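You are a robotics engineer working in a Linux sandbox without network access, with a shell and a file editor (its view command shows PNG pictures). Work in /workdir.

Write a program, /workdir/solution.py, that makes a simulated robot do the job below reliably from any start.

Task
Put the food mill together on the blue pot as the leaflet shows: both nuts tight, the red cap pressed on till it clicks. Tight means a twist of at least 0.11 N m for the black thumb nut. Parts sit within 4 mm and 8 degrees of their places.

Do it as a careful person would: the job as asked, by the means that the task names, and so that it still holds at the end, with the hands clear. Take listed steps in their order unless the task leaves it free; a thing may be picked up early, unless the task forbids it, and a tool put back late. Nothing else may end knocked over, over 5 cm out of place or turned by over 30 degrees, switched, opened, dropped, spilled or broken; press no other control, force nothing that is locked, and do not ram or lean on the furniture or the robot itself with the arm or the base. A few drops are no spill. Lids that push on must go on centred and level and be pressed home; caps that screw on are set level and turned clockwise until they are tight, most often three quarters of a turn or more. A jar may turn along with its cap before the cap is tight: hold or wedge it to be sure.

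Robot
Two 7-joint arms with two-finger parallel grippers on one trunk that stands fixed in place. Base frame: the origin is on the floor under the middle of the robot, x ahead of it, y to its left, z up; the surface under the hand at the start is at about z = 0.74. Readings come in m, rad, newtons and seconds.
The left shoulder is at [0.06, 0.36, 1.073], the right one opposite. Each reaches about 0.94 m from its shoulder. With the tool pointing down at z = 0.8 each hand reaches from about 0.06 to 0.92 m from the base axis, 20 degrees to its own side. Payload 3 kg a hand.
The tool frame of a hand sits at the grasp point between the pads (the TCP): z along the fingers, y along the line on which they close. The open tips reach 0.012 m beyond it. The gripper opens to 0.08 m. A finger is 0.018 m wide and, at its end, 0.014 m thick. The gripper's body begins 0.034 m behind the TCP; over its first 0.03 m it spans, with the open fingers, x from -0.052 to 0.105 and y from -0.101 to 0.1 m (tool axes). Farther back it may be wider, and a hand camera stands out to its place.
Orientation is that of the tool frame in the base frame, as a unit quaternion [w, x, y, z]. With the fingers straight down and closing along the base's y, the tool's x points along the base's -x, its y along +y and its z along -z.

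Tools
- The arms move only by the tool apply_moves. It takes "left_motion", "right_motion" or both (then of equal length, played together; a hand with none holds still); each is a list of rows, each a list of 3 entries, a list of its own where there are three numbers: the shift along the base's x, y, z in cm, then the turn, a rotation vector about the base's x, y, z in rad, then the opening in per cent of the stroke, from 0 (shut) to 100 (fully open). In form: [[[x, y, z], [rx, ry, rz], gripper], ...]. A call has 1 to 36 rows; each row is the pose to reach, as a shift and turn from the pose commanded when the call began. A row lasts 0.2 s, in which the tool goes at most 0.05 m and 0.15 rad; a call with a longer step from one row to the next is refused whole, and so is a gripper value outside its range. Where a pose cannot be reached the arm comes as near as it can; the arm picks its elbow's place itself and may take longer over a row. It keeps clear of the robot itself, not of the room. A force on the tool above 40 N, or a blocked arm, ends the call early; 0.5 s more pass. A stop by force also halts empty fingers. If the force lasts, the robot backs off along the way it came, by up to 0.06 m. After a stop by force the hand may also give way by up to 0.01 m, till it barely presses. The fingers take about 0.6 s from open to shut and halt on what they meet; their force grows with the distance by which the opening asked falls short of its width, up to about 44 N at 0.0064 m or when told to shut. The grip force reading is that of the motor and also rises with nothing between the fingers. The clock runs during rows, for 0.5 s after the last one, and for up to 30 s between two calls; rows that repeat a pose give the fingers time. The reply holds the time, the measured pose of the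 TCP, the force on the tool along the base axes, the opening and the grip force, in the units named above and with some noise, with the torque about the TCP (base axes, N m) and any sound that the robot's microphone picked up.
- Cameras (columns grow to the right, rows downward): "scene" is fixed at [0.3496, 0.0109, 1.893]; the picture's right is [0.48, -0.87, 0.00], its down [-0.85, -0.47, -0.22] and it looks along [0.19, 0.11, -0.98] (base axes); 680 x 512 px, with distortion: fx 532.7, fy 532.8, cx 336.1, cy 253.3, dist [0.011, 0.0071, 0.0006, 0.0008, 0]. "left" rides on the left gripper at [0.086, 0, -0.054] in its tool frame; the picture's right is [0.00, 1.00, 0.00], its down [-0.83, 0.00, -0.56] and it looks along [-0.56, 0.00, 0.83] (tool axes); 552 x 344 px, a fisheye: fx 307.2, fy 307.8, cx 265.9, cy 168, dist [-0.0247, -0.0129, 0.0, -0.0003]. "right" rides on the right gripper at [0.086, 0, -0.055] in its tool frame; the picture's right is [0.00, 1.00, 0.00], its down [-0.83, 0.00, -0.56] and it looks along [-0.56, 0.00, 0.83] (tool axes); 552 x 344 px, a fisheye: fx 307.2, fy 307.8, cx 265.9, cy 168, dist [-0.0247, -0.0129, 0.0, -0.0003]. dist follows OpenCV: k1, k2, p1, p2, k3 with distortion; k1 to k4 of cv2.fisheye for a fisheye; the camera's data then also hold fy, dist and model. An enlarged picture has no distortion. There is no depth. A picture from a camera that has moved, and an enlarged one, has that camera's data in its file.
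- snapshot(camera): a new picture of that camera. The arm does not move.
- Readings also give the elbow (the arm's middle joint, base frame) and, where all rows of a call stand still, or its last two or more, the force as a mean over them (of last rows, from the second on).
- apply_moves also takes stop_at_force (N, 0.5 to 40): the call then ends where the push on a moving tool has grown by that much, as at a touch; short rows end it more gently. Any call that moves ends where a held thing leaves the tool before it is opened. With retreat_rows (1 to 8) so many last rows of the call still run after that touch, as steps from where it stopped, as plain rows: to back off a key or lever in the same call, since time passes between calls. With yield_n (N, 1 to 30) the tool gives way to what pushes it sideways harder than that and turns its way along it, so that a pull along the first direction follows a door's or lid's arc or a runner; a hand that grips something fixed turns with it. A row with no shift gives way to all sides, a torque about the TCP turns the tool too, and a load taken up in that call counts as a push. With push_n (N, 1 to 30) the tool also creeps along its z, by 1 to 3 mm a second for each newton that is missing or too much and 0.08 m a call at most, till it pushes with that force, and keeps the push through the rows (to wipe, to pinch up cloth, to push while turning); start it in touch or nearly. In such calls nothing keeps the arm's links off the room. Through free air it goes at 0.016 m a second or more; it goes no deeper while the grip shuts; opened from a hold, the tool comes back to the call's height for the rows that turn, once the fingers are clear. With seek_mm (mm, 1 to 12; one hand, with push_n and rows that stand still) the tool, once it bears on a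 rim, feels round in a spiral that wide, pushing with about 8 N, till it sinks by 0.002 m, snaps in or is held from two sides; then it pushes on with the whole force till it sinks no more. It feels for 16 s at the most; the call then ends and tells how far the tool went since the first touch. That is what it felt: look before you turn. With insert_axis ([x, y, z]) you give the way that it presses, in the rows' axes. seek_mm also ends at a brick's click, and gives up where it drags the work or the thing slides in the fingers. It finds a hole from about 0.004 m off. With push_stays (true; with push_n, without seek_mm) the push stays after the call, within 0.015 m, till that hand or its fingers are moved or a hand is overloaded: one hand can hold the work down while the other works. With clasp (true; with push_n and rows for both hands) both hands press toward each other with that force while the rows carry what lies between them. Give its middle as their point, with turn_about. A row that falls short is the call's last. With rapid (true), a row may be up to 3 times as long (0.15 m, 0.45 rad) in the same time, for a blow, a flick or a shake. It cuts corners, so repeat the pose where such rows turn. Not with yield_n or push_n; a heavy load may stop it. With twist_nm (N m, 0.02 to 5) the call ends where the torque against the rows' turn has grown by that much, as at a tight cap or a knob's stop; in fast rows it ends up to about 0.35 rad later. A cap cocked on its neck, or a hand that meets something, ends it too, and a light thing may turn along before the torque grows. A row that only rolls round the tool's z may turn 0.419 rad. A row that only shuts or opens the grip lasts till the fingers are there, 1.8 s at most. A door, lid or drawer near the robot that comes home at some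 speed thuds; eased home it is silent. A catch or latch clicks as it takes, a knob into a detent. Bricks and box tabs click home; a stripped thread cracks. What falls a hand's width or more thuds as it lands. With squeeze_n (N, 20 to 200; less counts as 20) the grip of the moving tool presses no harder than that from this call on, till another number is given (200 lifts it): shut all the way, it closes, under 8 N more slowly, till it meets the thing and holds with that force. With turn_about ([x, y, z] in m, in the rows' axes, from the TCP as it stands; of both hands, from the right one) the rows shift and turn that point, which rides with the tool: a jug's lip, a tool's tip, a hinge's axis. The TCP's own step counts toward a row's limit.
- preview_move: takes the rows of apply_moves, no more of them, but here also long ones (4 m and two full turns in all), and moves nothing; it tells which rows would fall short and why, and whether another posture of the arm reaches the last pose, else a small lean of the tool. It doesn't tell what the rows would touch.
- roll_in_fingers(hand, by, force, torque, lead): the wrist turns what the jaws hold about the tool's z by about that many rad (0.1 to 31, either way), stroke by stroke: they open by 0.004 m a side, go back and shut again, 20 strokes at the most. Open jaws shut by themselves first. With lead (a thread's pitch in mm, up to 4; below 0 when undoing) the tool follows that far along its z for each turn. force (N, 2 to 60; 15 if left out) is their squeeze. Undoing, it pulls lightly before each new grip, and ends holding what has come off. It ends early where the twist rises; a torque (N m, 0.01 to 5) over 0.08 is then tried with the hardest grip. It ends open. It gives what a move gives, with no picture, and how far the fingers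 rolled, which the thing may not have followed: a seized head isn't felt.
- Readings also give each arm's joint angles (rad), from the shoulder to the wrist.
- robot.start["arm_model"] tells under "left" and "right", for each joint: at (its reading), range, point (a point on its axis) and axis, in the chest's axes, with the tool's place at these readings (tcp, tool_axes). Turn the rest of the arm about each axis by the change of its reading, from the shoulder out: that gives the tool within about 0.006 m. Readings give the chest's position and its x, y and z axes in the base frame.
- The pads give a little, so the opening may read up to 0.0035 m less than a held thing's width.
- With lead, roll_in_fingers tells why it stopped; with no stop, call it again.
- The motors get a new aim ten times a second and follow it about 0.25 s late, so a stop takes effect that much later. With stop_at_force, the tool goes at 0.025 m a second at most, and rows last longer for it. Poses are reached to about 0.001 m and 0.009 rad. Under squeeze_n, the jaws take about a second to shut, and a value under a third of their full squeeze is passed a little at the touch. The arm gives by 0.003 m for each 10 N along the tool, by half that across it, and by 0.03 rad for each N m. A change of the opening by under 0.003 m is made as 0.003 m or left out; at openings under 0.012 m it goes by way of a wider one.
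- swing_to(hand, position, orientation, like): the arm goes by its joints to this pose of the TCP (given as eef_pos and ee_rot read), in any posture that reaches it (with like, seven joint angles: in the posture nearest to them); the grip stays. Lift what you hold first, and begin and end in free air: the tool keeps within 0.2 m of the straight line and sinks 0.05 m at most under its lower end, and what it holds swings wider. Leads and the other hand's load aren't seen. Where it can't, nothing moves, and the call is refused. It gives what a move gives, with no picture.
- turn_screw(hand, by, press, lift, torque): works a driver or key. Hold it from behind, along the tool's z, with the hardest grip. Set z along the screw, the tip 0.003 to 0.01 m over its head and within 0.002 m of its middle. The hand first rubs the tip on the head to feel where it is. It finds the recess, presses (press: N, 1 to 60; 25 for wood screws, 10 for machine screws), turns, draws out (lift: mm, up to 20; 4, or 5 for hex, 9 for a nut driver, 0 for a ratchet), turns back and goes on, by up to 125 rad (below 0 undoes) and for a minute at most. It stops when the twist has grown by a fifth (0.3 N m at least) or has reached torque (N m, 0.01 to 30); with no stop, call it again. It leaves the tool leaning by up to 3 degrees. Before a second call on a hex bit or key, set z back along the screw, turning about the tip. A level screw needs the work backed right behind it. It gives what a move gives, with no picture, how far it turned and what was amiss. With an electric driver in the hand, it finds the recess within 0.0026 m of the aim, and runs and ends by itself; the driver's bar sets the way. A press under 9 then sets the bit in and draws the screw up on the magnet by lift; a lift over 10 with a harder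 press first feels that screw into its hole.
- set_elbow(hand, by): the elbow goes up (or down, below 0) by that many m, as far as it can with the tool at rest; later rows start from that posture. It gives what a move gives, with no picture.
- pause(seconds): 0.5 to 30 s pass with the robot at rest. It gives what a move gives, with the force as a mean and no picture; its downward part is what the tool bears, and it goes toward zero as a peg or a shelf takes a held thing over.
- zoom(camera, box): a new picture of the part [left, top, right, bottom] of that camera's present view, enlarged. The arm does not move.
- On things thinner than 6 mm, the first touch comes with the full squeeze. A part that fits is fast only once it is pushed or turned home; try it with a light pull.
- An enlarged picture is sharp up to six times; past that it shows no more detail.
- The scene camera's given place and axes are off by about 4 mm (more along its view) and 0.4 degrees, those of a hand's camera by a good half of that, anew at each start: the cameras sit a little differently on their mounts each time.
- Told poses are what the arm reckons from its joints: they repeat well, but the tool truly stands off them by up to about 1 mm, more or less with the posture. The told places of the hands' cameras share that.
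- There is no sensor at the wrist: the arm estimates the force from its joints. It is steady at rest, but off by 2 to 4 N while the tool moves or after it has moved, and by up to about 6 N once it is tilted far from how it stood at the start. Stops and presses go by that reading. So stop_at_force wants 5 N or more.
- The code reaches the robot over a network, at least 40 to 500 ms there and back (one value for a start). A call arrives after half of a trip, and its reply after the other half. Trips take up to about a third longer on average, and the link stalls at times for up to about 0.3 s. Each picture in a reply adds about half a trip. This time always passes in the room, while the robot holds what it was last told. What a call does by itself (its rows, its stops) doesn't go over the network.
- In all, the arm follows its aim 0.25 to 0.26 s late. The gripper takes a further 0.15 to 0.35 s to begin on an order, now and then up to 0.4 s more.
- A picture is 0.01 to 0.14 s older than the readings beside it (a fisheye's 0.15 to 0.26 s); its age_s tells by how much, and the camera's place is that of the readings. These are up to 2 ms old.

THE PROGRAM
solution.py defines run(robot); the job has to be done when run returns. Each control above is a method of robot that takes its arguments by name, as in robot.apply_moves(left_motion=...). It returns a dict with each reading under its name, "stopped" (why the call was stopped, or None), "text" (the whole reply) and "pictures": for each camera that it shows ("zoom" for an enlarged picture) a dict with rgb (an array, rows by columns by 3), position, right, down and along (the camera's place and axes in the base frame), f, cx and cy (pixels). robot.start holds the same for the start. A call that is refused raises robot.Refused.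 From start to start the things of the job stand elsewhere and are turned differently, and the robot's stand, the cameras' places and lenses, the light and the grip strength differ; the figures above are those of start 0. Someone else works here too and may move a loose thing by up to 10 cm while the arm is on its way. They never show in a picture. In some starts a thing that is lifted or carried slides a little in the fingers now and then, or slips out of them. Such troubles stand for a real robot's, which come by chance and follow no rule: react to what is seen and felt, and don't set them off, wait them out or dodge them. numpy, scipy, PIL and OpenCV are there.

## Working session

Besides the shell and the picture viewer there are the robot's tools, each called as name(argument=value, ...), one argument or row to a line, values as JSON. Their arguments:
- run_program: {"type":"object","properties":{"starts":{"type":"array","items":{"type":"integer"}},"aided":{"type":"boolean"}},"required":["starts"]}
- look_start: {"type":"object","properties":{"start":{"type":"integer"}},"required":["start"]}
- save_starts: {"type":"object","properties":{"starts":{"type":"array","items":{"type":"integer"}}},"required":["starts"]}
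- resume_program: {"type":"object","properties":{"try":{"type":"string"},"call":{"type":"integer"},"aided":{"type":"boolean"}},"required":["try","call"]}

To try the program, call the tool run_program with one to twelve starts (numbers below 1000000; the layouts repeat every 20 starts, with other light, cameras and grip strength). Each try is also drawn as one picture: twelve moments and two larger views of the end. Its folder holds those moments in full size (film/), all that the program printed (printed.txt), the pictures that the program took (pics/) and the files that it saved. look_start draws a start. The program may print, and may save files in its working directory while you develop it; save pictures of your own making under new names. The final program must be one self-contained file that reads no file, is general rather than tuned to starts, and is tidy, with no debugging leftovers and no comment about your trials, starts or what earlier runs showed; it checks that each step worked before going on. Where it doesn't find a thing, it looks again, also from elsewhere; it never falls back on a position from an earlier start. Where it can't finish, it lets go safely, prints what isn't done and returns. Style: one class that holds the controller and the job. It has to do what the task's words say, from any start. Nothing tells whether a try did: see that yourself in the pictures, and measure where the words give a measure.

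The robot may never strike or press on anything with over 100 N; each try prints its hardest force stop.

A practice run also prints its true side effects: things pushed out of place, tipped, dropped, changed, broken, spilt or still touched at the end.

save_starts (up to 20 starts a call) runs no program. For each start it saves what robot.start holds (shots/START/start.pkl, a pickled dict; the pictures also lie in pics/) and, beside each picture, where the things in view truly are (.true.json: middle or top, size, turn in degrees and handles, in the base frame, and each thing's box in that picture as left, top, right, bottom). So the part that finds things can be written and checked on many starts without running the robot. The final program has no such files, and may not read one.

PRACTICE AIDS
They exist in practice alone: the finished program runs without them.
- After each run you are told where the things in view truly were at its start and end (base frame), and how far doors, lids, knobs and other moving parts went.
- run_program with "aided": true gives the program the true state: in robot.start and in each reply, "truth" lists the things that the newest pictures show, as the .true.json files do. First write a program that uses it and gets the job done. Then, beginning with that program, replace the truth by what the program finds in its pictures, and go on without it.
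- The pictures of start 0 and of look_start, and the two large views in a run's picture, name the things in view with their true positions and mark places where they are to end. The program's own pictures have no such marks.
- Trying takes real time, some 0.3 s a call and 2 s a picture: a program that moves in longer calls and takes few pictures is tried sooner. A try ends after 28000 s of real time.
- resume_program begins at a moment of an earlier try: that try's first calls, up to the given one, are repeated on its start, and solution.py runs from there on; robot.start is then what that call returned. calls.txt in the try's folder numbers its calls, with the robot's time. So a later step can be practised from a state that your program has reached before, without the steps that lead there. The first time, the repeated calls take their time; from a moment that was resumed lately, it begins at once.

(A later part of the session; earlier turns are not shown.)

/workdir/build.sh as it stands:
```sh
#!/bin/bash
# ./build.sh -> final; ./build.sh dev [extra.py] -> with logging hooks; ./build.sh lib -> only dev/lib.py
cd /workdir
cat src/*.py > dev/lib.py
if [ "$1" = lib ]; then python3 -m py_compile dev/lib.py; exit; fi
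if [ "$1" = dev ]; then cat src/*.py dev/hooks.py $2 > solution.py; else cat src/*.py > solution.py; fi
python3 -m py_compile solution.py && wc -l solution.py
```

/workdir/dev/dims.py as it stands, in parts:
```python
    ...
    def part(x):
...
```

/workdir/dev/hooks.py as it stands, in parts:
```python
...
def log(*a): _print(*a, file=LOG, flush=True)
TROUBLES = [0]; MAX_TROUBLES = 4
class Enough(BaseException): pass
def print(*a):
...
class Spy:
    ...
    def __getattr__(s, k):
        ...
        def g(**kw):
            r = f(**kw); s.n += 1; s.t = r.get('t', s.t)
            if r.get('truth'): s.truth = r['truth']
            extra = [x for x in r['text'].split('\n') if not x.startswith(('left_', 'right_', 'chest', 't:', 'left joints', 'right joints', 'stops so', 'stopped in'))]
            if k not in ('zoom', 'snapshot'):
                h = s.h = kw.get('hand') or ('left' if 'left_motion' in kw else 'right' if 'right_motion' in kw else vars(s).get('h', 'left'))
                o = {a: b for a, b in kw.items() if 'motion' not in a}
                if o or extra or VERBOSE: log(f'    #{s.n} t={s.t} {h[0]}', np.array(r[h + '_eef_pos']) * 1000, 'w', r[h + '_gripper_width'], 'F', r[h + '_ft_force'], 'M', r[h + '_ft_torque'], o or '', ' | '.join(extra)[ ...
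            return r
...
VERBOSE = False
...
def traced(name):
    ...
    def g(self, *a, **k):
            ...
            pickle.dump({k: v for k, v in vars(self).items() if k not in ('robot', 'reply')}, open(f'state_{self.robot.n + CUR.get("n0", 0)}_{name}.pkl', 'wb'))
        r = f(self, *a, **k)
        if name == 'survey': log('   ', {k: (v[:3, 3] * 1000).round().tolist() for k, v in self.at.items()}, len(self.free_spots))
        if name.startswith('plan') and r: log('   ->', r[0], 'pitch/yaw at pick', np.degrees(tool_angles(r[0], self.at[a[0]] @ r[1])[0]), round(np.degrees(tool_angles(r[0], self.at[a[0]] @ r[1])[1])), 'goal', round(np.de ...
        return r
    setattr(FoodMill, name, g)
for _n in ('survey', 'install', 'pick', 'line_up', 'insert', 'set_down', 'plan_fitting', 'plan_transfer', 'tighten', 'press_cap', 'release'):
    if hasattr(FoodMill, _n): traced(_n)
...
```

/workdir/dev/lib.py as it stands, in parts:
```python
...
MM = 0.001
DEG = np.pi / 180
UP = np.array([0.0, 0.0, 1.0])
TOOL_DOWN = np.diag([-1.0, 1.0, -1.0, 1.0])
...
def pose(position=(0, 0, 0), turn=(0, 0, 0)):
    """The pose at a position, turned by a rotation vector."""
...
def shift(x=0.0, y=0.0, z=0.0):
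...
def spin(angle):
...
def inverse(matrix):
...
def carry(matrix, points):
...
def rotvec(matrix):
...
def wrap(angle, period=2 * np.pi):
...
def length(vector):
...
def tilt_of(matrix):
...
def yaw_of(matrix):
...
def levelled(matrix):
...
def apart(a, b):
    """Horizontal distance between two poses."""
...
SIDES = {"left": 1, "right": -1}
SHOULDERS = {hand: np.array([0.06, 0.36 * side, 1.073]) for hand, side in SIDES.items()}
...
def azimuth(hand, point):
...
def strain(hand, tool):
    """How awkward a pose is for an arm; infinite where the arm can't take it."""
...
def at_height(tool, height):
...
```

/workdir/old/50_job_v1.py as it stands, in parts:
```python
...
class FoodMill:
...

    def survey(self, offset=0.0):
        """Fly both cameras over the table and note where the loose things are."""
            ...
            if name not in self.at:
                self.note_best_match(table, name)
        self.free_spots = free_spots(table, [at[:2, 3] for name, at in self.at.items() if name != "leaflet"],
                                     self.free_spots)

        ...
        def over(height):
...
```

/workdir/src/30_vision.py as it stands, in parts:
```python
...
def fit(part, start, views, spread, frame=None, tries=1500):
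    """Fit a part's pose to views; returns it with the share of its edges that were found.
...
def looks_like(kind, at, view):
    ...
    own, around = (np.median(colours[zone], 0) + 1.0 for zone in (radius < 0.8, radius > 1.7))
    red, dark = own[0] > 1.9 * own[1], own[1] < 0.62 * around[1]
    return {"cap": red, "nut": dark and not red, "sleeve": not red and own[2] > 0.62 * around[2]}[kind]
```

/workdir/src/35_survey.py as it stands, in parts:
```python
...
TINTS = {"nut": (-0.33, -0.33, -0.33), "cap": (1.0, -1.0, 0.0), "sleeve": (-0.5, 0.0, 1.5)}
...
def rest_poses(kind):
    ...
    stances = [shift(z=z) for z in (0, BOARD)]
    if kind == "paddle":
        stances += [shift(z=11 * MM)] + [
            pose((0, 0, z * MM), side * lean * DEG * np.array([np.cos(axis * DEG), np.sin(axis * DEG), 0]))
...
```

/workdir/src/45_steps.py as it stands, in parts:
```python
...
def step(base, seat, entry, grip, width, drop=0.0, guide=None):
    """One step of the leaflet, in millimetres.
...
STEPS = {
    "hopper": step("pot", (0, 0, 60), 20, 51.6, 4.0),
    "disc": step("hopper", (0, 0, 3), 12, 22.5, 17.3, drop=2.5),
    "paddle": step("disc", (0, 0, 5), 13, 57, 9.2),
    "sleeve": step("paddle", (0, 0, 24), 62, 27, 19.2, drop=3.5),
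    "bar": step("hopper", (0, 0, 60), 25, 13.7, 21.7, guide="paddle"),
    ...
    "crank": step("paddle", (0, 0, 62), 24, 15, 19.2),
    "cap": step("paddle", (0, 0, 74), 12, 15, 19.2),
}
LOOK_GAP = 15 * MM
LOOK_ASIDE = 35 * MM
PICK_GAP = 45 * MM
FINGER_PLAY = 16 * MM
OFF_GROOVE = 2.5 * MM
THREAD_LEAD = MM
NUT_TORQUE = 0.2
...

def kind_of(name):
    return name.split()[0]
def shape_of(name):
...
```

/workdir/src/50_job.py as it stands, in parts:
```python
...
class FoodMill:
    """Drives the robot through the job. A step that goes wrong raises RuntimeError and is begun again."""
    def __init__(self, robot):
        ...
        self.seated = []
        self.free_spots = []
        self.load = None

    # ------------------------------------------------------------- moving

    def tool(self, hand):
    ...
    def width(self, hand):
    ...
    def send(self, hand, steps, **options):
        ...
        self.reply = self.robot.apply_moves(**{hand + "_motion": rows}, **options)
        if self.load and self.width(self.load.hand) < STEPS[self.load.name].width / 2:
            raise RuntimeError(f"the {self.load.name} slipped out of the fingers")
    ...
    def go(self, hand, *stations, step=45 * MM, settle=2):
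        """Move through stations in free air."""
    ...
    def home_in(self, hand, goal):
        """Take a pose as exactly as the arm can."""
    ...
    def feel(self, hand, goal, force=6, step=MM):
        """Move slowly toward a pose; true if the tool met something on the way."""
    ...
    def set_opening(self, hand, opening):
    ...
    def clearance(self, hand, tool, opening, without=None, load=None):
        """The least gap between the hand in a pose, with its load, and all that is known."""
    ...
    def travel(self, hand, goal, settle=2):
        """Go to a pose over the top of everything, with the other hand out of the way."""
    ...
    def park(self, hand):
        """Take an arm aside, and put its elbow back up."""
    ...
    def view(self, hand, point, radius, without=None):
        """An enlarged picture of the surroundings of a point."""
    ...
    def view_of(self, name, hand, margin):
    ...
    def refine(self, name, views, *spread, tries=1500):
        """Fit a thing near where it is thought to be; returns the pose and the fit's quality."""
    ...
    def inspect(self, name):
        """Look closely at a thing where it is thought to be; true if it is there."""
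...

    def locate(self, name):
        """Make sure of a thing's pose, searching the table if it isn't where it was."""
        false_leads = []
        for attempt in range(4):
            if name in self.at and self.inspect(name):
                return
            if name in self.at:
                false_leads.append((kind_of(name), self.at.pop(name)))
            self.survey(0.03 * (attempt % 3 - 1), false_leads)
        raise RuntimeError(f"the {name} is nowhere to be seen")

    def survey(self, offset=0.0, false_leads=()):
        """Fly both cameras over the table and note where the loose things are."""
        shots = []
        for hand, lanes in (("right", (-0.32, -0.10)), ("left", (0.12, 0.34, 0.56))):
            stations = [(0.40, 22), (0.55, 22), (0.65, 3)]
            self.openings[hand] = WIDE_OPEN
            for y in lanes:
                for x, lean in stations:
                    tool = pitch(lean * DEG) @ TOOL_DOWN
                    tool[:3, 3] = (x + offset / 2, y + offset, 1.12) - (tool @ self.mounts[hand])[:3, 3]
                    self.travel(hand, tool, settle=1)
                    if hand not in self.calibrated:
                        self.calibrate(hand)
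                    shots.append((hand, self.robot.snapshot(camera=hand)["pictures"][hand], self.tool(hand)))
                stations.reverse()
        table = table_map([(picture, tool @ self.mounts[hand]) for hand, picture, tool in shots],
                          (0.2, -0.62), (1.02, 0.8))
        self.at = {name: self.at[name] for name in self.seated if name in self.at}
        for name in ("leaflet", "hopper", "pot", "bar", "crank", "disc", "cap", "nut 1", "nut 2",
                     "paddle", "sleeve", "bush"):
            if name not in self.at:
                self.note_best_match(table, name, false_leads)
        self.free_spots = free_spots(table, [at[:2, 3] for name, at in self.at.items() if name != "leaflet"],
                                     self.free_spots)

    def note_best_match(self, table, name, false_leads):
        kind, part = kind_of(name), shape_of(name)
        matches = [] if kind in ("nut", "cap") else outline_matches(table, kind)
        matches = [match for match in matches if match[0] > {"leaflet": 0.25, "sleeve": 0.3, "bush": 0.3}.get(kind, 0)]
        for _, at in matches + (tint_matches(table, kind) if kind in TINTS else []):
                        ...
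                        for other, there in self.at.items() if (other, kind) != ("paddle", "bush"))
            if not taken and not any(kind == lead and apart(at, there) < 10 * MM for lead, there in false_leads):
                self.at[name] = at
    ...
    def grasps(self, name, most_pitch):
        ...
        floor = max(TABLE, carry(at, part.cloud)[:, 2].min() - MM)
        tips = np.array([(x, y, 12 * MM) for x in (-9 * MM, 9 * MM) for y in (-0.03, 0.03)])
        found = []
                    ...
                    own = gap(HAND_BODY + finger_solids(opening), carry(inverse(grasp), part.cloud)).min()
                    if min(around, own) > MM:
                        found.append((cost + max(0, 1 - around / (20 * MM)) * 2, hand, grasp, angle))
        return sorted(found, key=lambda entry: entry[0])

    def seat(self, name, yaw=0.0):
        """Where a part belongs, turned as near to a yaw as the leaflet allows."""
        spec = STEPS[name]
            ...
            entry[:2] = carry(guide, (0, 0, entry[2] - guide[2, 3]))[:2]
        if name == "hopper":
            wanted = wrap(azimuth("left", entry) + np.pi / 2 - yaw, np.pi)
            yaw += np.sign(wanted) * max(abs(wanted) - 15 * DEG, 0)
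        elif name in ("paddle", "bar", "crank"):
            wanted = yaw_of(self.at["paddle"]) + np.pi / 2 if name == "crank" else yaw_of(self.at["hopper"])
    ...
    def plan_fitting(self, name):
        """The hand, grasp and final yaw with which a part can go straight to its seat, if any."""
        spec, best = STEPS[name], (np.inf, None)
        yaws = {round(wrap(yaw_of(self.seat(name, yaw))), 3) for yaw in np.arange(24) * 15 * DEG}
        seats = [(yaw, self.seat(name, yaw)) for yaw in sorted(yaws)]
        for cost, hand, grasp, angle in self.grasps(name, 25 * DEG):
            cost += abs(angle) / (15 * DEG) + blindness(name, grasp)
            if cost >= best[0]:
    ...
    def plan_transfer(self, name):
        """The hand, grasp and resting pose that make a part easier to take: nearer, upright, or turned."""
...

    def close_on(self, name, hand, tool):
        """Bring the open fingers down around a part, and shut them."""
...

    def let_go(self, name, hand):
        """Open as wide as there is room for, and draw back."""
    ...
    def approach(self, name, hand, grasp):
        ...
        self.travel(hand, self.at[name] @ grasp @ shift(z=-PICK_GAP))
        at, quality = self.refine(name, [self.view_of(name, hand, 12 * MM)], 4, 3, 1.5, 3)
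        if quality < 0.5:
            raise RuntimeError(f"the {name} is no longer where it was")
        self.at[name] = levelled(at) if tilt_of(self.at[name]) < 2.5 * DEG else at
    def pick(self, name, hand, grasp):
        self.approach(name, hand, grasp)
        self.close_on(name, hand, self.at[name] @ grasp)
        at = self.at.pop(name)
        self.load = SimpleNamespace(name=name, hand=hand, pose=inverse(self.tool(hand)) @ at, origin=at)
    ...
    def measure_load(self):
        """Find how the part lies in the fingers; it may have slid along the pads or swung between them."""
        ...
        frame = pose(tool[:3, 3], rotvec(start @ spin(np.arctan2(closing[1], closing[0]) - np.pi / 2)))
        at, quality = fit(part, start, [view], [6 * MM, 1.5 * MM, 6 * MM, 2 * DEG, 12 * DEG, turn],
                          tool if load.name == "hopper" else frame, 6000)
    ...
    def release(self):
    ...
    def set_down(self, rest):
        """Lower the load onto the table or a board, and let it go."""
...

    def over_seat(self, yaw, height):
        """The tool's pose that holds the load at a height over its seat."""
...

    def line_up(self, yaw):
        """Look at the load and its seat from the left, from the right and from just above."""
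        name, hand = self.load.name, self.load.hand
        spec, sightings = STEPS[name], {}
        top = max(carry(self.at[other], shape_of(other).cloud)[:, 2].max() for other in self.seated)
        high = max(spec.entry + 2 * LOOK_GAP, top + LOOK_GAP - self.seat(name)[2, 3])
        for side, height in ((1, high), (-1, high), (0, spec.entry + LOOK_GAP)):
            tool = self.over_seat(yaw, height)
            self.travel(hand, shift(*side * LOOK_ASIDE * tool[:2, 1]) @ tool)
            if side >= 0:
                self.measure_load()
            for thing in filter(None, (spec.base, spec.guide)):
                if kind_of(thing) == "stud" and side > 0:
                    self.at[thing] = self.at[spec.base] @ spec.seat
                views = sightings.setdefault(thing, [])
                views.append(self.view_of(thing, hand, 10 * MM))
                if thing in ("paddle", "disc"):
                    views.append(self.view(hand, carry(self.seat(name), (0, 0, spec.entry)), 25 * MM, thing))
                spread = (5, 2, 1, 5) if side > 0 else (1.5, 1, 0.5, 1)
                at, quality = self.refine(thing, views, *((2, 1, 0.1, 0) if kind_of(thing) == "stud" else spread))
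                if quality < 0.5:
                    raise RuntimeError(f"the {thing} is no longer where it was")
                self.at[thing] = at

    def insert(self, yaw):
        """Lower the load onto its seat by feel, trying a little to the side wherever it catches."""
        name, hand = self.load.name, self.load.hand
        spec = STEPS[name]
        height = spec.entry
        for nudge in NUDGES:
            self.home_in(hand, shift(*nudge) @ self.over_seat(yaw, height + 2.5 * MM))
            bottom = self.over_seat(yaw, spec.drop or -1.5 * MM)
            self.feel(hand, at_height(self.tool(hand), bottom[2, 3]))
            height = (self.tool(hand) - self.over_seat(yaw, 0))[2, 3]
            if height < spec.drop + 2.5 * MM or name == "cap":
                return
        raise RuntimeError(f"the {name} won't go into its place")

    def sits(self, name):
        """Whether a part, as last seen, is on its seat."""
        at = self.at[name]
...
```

```bash
cd /workdir && cp src/50_job.py old/50_job_v2.py && python3 - <<'EOF'
import re
def sub(path, old, new, count=1):
    s = open(path).read()
    assert s.count(old) >= 1, (path, old)
    open(path, 'w').write(s.replace(old, new, count))

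sub('src/30_vision.py', 'own[0] > 1.9 * own[1], own[1]', 'own[0] * own[2] > 1.6 * own[1] ** 2, own[1]')
sub('src/35_survey.py', '''    if kind == "paddle":
        stances +=''', '''    if kind == "hopper":
        stances += [shift(z=60 * MM)]
    if kind == "paddle":
        stances +=''')
S = 'src/45_steps.py'
sub(S, '"paddle": step("disc", (0, 0, 5), 13, 57, 9.2),', '"paddle": step("hopper", (0, 0, 8), 13, 57, 9.2, guide="disc"),')
sub(S, '"cap": step("paddle", (0, 0, 74), 12, 15, 19.2),', '"cap": step("paddle", (0, 0, 74), 12, 15, 19.2, drop=2),')
s = open(S).read()
a = s.index('THREAD_LEAD'); b = s.index('def kind_of')
s = s[:a] + '''FINGER_TIP = 12 * MM
NUT_TORQUE = 0.2
CAP_FORCES = (14, 22, 30)
NUDGES = [np.zeros(2)] + [np.array([np.cos(turn), np.sin(turn)]) for turn in np.array([0, 3, 1, 4, 2, 5]) * 60 * DEG]


''' + s[b:]
open(S, 'w').write(s)

J = 'src/50_job.py'
sub(J, '''        self.free_spots = []
        self.load = None
''', '''        self.free_spots = []
        self.misses = []
        self.load = None
        self.clicked = False
''')
sub(J, '''        if self.load and self.width(self.load.hand) <''', '''        self.clicked |= any(sound in str(self.reply.get("heard")) for sound in ("click", "snap"))
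        if self.load and self.width(self.load.hand) <''')
s = open(J).read()
a = s.index('    def locate(self, name):'); b = s.index('    def survey(')
s = s[:a] + '''    def locate(self, name):
        """Make sure of a thing's pose, searching the table if it isn't where it was."""
        if name in self.at and self.inspect(name):
            return
        last_seen = self.at.pop(name, None)
        for offset in (0.03, -0.03):
            table, false_leads = self.survey(offset), []
            while name in self.at:
                if self.inspect(name):
                    return
                false_leads.append(self.at.pop(name))
                if len(false_leads) < 3:
                    self.note_best_match(table, name, false_leads)
        if last_seen is not None:
            self.at[name] = last_seen
        raise RuntimeError(f"the {name} is nowhere to be seen")

    def find_mill(self):
        """Look for the mill as far as it is built; its parts have moved as one."""
        name = "hopper" if "hopper" in self.seated else "pot"
        before = self.at.get(name, np.eye(4))
        self.locate(name)
        turn = wrap(yaw_of(self.at[name]) - yaw_of(before), np.pi)
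        change = pose(np.r_[self.at[name][:2, 3], 0], turn * UP) @ shift(*-before[:2, 3])
        for other in set(self.seated) - {name}:
            self.at[other] = change @ self.at[other]
        if name == "hopper" and not self.sits(name):
            raise RuntimeError("the hopper has come off its seat")

    def look_around(self, hand, names, station):
        """Fit things, and the load, to views from the left, from the right and from the middle.

        station(side) gives the tool's pose before it is moved to that side.
        """
        sightings = {name: [] for name in names}
        for side in (1, -1, 0):
            tool = station(side)
            tool = shift(*side * LOOK_ASIDE * tool[:2, 1]) @ tool
            if side and not np.isfinite(strain(hand, tool)):
                tool = shift(*(SHOULDERS[hand] - tool[:3, 3])[:2] * 0.05) @ tool
            self.travel(hand, tool)
            if self.load and side >= 0:
                self.measure_load()
            for name, views in sightings.items():
                spread = (1.5, 1, 0.5, 1) if views else (5, 2, 1, 15 if kind_of(name) == "nut" else 5)
                if kind_of(name) == "stud":
                    spread = (2, 1, 0.1, 0)
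                    if not views:
                        self.at[name] = self.at["bar"] @ STEPS[name.replace("stud", "nut")].seat
                views.append(self.view_of(name, hand, 10 * MM))
                if name in ("paddle", "disc"):
                    top = carry(self.at[name], (0, 0, shape_of(name).height))
                    views.append(self.view(hand, top, 25 * MM, name))
                at, quality = self.refine(name, views, *spread)
                if quality < 0.45:
                    raise RuntimeError(f"the {name} is no longer where it was")
                self.at[name] = at

''' + s[b:]
s = s.replace('def survey(self, offset=0.0, false_leads=()):', 'def survey(self, offset=0.0):')
s = s.replace('self.note_best_match(table, name, false_leads)\n        self.free_spots', 'self.note_best_match(table, name)\n        self.free_spots')
s = s.replace('''                                     self.free_spots)

    def note_best_match(self, table, name, false_leads):''', '''                                     self.free_spots)
        return table

    def note_best_match(self, table, name, false_leads=()):''')
s = s.replace('any(kind == lead and apart(at, there) < 10 * MM for lead, there in false_leads)', 'any(apart(at, lead) < 10 * MM for lead in false_leads)')
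s = s.replace('''                    if min(around, own) > MM:
                        found.append''', '''                    cost += 3 * sum(apart(tool, miss) < 6 * MM and length(rotvec(inverse(miss) @ tool)) < 25 * DEG
                                    for miss in self.misses)
                    if min(around, own) > MM:
                        found.append''')
s = s.replace('''        tips = np.array([(x, y, 12 * MM)''', '''        tips = np.array([(x, y, FINGER_TIP)''')
s = s.replace('''    def seat(self, name, yaw=0.0):
        """Where a part belongs, turned as near to a yaw as the leaflet allows."""''', '''    def upright_grasp(self, name, height, opening, turn_step=30 * DEG):
        """The easiest hand and upright tool pose, in the part's frame, on the axis of a seated part."""
        found = []
        for hand in SIDES:
            for turn in np.arange(0, 2 * np.pi, turn_step):
                grasp = shift(z=height) @ spin(turn) @ TOOL_DOWN
                tool = levelled(self.at[name]) @ grasp
                around = self.clearance(hand, tool, opening, without=name)
                found.append((strain(hand, tool) + max(0, 1 - around / (5 * MM)), hand, grasp))
        return min(found, key=lambda entry: entry[0])[1:]

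    def seat(self, name, yaw=0.0):
        """Where a part belongs, turned as near to a yaw as the leaflet allows."""''')
a = s.index('    def close_on(');  b = s.index('    def let_go(')
s = s[:a] + '''    def close_on(self, name, hand, tool, width):
        """Bring the open fingers down around a part, and shut them. A board's edge may stop them a little high."""
        self.openings[hand] = width + FINGER_PLAY
        self.go(hand, tool @ shift(z=-28 * MM), step=15 * MM, settle=1)
        self.feel(hand, tool, force=8, step=3 * MM)
        arrived = length((self.tool(hand) - tool)[:3, 3]) < (7 if kind_of(name) in TINTS else 4) * MM
        if arrived:
            self.set_opening(hand, 0)
        if not arrived or abs(self.width(hand) - width) > 2.5 * MM:
            self.misses.append(tool)
            self.let_go(name, hand)
            raise RuntimeError(f"the fingers missed the {name}")

''' + s[b:]
s = s.replace('''self.refine(name, [self.view_of(name, hand, 12 * MM)], 4, 3, 1.5, 3)''', '''self.refine(name, [self.view_of(name, hand, 12 * MM)], 4, 3,
                                  1.5 if tilt_of(self.at[name]) < 35 * DEG else 4, 3)''')
s = s.replace('self.close_on(name, hand, self.at[name] @ grasp)\n', 'self.close_on(name, hand, self.at[name] @ grasp, STEPS[name].width)\n        self.clicked = False\n')
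a = s.index('        at, quality = fit(part, start, [view], [6 * MM, 1.5 * MM'); b = s.index('        if quality < 0.5:\n            raise RuntimeError(f"the {load.name} doesn')
s = s[:a] + '''        at, quality = start, 0.0
        for slide, swing, tries in ((1, 0.5, 500), (7, 0.5, 3000), (7, 14, 9000)):
            spread = [slide * MM, MM, slide * MM, min(swing, 2) * DEG, swing * DEG, turn]
            found = fit(part, start, [view], spread, tool if load.name == "hopper" else frame, tries)
            if found[1] > quality + 0.04:
                at, quality = found
''' + s[b:]
a = s.index('    def line_up(')
s = s[:a] + '''    def line_up(self, yaw):
        """Bring the load over its seat, and measure both."""
        name = self.load.name
        spec = STEPS[name]
        top = max(carry(self.at[other], shape_of(other).cloud)[:, 2].max() for other in self.seated)
        high = max(spec.entry + 2 * LOOK_GAP, top + LOOK_GAP - self.seat(name)[2, 3])
        self.look_around(self.load.hand, filter(None, (spec.base, spec.guide)),
                         lambda side: self.over_seat(yaw, high if side else spec.entry + LOOK_GAP))

    def insert(self, yaw, nudge):
        """Lower the load onto its seat by feel, trying a nudge to each side where it catches; true once it is down."""
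        hand, spec = self.load.hand, STEPS[self.load.name]
        height = spec.entry
        for way in NUDGES:
            self.home_in(hand, shift(*nudge * way) @ self.over_seat(yaw, height + 2.5 * MM))
            bottom = self.over_seat(yaw, spec.drop or -1.5 * MM)
            self.feel(hand, at_height(self.tool(hand), bottom[2, 3]))
            height = (self.tool(hand) - self.over_seat(yaw, 0))[2, 3]
            if height < spec.drop + 2.5 * MM:
                return True
        self.go(hand, self.over_seat(yaw, spec.entry + LOOK_GAP), step=10 * MM, settle=0)
        return False

    def eccentricity(self, paddle):
        """The horizontal way from the hopper's axis to the paddle's shoulder."""
        return (carry(paddle, (0, 0, 62 * MM)) - carry(self.at["hopper"], (0, 0, 60 * MM)))[:2]

    def drag_to_middle(self, hand, paddle):
        """With the paddle in the fingers, slide it and the disc to the hopper's axis."""
        change = shift(*-self.eccentricity(paddle))
        self.home_in(hand, change @ self.tool(hand))
        for name in {"disc", "paddle", "sleeve"} & set(self.seated):
            self.at[name] = change @ self.at[name]

    def put_in_place(self, yaw):
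        """Fit the load to its seat and let it go."""
        name, hand = self.load.name, self.load.hand
        for nudge in (0.7 * MM, 1.2 * MM):
            self.line_up(yaw)
            if self.insert(yaw, nudge):
                if name == "paddle":
                    self.go(hand, shift(z=MM) @ self.tool(hand), settle=0)
                    self.drag_to_middle(hand, self.tool(hand) @ self.load.pose)
                self.release()
                return
            if name == "bar" and length(self.eccentricity(self.at["paddle"])) > 0.8 * MM:
                break
        raise RuntimeError(f"the {name} won't go into its place")

    def sits(self, name, rise=None):
        """Whether a part, as last seen, is on its seat or no more than a rise over it."""
        at = self.at[name]
        error = inverse(self.seat(name, yaw_of(at))) @ at
        return (length(error[:2, 3]) < 3 * MM and -3 * MM < error[2, 3] < (rise or STEPS[name].drop + 2.5 * MM)
                and length(rotvec(error)) < (10 if kind_of(name) in ("nut", "crank", "cap") else 5) * DEG)

    # -------------------------------------------------------------- steps

    def install(self, name):
        """Bring a part to its seat, by way of a better spot if need be, until it is seen to sit."""
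        if name == "bar" and length(self.eccentricity(self.at["paddle"])) > 0.8 * MM:
            self.centre_paddle()
        for _ in range(6):
            for hand in filter(self.twisted, SIDES):
                self.park(hand)
            self.locate(name)
            if self.sits(name):
                self.seated.append(name)
                return
            plan = self.plan_fitting(name)
            hand, grasp, goal = plan or self.plan_transfer(name)
            self.pick(name, hand, grasp)
            if plan:
                self.put_in_place(goal)
            else:
                self.set_down(goal)
        raise RuntimeError(f"the {name} doesn't stay in its place")

    def centre_paddle(self):
        """The bar only passes the paddle's shoulder if that is in the middle; take it there by its square."""
        hand, grasp = self.upright_grasp("paddle", 76 * MM, 0.03, 90 * DEG)
        self.openings[hand] = 0.05
        self.look_around(hand, ("hopper", "paddle"), lambda side: self.over("paddle", grasp, PICK_GAP))
        if length(self.eccentricity(self.at["paddle"])) > 0.5 * MM:
            self.close_on("paddle", hand, self.over("paddle", grasp), 6.6 * MM)
            self.drag_to_middle(hand, self.at["paddle"])
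            self.let_go("paddle", hand)

    def tighten(self, name):
        """Screw a nut down until the torque no longer turns it, and see that it bears on the bar."""
        spec = STEPS[name]
        hand, grasp = self.upright_grasp(name, spec.grip, spec.width + FINGER_PLAY)
        self.openings[hand] = 0.06
        self.look_around(hand, [name], lambda side: self.over(name, grasp, 28 * MM))
        self.close_on(name, hand, self.over(name, grasp), spec.width)
        for _ in range(6):
            self.reply = self.robot.roll_in_fingers(hand=hand, by=20, force=15, torque=NUT_TORQUE, lead=1)
            tight = "torque asked" in self.reply["text"] and self.reply["fingers rolled"] < 0.3
            if tight:
                break
        self.let_go(name, hand)
        self.find_mill()
        self.at[name] = at_height(self.at[name], self.seat(name)[2, 3] if tight else self.at[name][2, 3])
        self.look_around(hand, ("bar", name), lambda side: self.over(name, grasp, 28 * MM))
        self.at.pop(spec.guide, None)
        if not tight or not self.sits(name, 1.5 * MM):
            raise RuntimeError(f"{name} isn't tight on the bar")

    def press_cap(self, name):
        """Press the cap down with the shut finger tips, harder each time, until it clicks."""
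        hand, grasp = self.upright_grasp(name, shape_of(name).height + FINGER_TIP, 0)
        self.openings[hand] = 0
        for force in CAP_FORCES:
            if not self.clicked:
                self.travel(hand, self.over(name, grasp, 8 * MM), settle=4)
                self.feel(hand, self.over(name, grasp, -15 * MM), force)
        self.go(hand, self.over(name, grasp, 28 * MM), step=15 * MM, settle=0)
        self.openings[hand] = 0.06
        self.look_around(hand, [name], lambda side: self.over(name, grasp, 15 * MM))
        if not self.sits(name, (2.5 if self.clicked else 1) * MM):
            raise RuntimeError("the cap hasn't clicked home")

    def recover(self):
        """Get the hands free after something went wrong, and see where the mill is."""
        load = self.load
        if load and self.width(load.hand) > STEPS[load.name].width / 2:
            self.set_down(load.origin)
        elif load:
            self.load, self.at[load.name] = None, load.origin
        for hand in SIDES:
            if self.openings[hand] == 0:
                self.set_opening(hand, self.width(hand) + 30 * MM)
        self.find_mill()

    def persist(self, action, name):
        """Try a step until it has worked; false if it never does."""
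        for attempt in range(7):
            try:
                if attempt:
                    self.recover()
                action(name)
                return True
            except (RuntimeError, self.robot.Refused) as trouble:
                print(f"{name}: {trouble}")
        return False

    def begin(self, name):
        self.survey()
        self.locate(name)
        self.seated.append(name)

    def assemble(self):
        """Do the steps in their order, as far as they can be done, and take the hands away."""
        finish = {"nut": self.tighten, "cap": self.press_cap}
        steps = [(self.begin, "pot")]
        for name in STEPS:
            steps += [(action, name) for action in (self.install, finish.get(kind_of(name))) if action]
        while steps and self.persist(*steps[0]):
            steps.pop(0)
        for action, name in steps:
            print(f"not done: {action.__name__} ({name})")
        for hand in SIDES:
            self.park(hand)


def run(robot):
    FoodMill(robot).assemble()
'''
s = s.replace('''    def over_seat(self, yaw, height):''', '''    def over(self, name, grasp, height=0.0):
        """The upright tool's pose at a height over its grasp on a seated part."""
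        point = carry(self.at[name], grasp[:3, 3])
        return pose(point + height * UP, rotvec(levelled(self.at[name]) @ grasp))

    def over_seat(self, yaw, height):''')
open(J, 'w').write(s)

H = 'dev/hooks.py'
sub(H, "if o or extra or VERBOSE:", "if r.get('stopped'): extra.append('STOP ' + str(r['stopped'])[:80])\n                if r.get('heard'): extra.append('HEARD ' + repr(r['heard']))\n                if o or extra or VERBOSE:")
sub(H, "'tighten', 'press_cap', 'release')", "'tighten', 'press_cap', 'release', 'centre_paddle', 'drag_to_middle', 'find_mill', 'recover')")
sub(H, "        if name == 'survey':", "        if name == 'line_up' and self.load.name in ('paddle', 'bar'): log('   ecc', self.eccentricity(self.at['paddle']) * 1000 if self.load.name == 'bar' else (self.at['disc'] - self.at['hopper'])[:2, 3] * 1000)\n        if name == 'survey':")
EOF
./build.sh dev; grep -n "stops so" -r runs/018_start0/*.txt | head -3; cat runs/018_start0/printed.txt | cut -c1-300
```

```text
1445 solution.py
paddle: the paddle is nowhere to be seen
bar: the bar won't go into its place
bar: the bar won't go into its place
end t=1133.0 calls=646 cpu=87 real=1315
```

```bash
cd /workdir && python3 - <<'EOF'
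def sub(path, old, new, count=1):
    s = open(path).read()
    assert s.count(old) >= 1, (path, old)
    open(path, 'w').write(s.replace(old, new, count))
J = 'src/50_job.py'
sub(J, '''        for other in set(self.seated) - {name}:
''', '''        for other in {*self.seated, "stud 1", "stud 2"} & set(self.at) - {name}:
''')
sub(J, '''        self.at.pop(spec.guide, None)
''', '')
sub(J, '''        if name == "hopper":
            wanted = wrap(azimuth("left", entry) + np.pi / 2 - yaw, np.pi)
            yaw += np.sign(wanted) * max(abs(wanted) - 15 * DEG, 0)
        elif name in''', '''        if name in''')
sub(J, '''        yaws = {round(wrap(yaw_of(self.seat(name, yaw))), 3) for yaw in np.arange(24) * 15 * DEG}
''', '''        yaws = {round(wrap(yaw_of(self.seat(name, yaw))), 3) for yaw in np.arange(24) * 15 * DEG}
        if name == "hopper":
            yaws = azimuth("left", self.at["pot"][:3, 3]) + np.array([-105, -90, -75, 75, 90, 105]) * DEG
''')
sub(J, '''        if name == "bar" and length(self.eccentricity(self.at["paddle"])) > 0.8 * MM:
            self.centre_paddle()
        for _''', '''        if name == "bar" and (name not in self.at or apart(self.at[name], self.at["hopper"]) > 0.05):
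            self.centre_paddle()
        for _''')
sub(J, '''                if quality < 0.45:
                    raise RuntimeError(f"the {name} is no longer where it was")
                self.at[name] = at
''', '''                if quality > 0.45:
                    self.at[name] = at
                elif kind_of(name) != "stud":
                    raise RuntimeError(f"the {name} is no longer where it was")
''')
sub(J, '''        self.go(hand, self.over(name, grasp, 28 * MM), step=15 * MM, settle=0)
        self.openings[hand] = 0.06
        self.look_around(hand, [name], lambda side: self.over(name, grasp, 15 * MM))''', '''        self.travel(hand, self.over(name, grasp, PICK_GAP), settle=0)
        self.openings[hand] = 0.06
        self.look_around(hand, [name], lambda side: self.over(name, grasp, PICK_GAP))''')
sub('dev/hooks.py', "        if name == 'survey':", "        if name == 'centre_paddle': log('   ecc after', self.eccentricity(self.at['paddle']) * 1000)\n        if name == 'survey':")
sub('dev/hooks.py', "        r = f(self, *a, **k)\n", "        if name == 'drag_to_middle': log('   ecc drag', self.eccentricity(a[1]) * 1000)\n        r = f(self, *a, **k)\n")
sub('dev/hooks.py', "MAX_TROUBLES = 4", "MAX_TROUBLES = 5")
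EOF
./build.sh dev
```

```text
1446 solution.py
```

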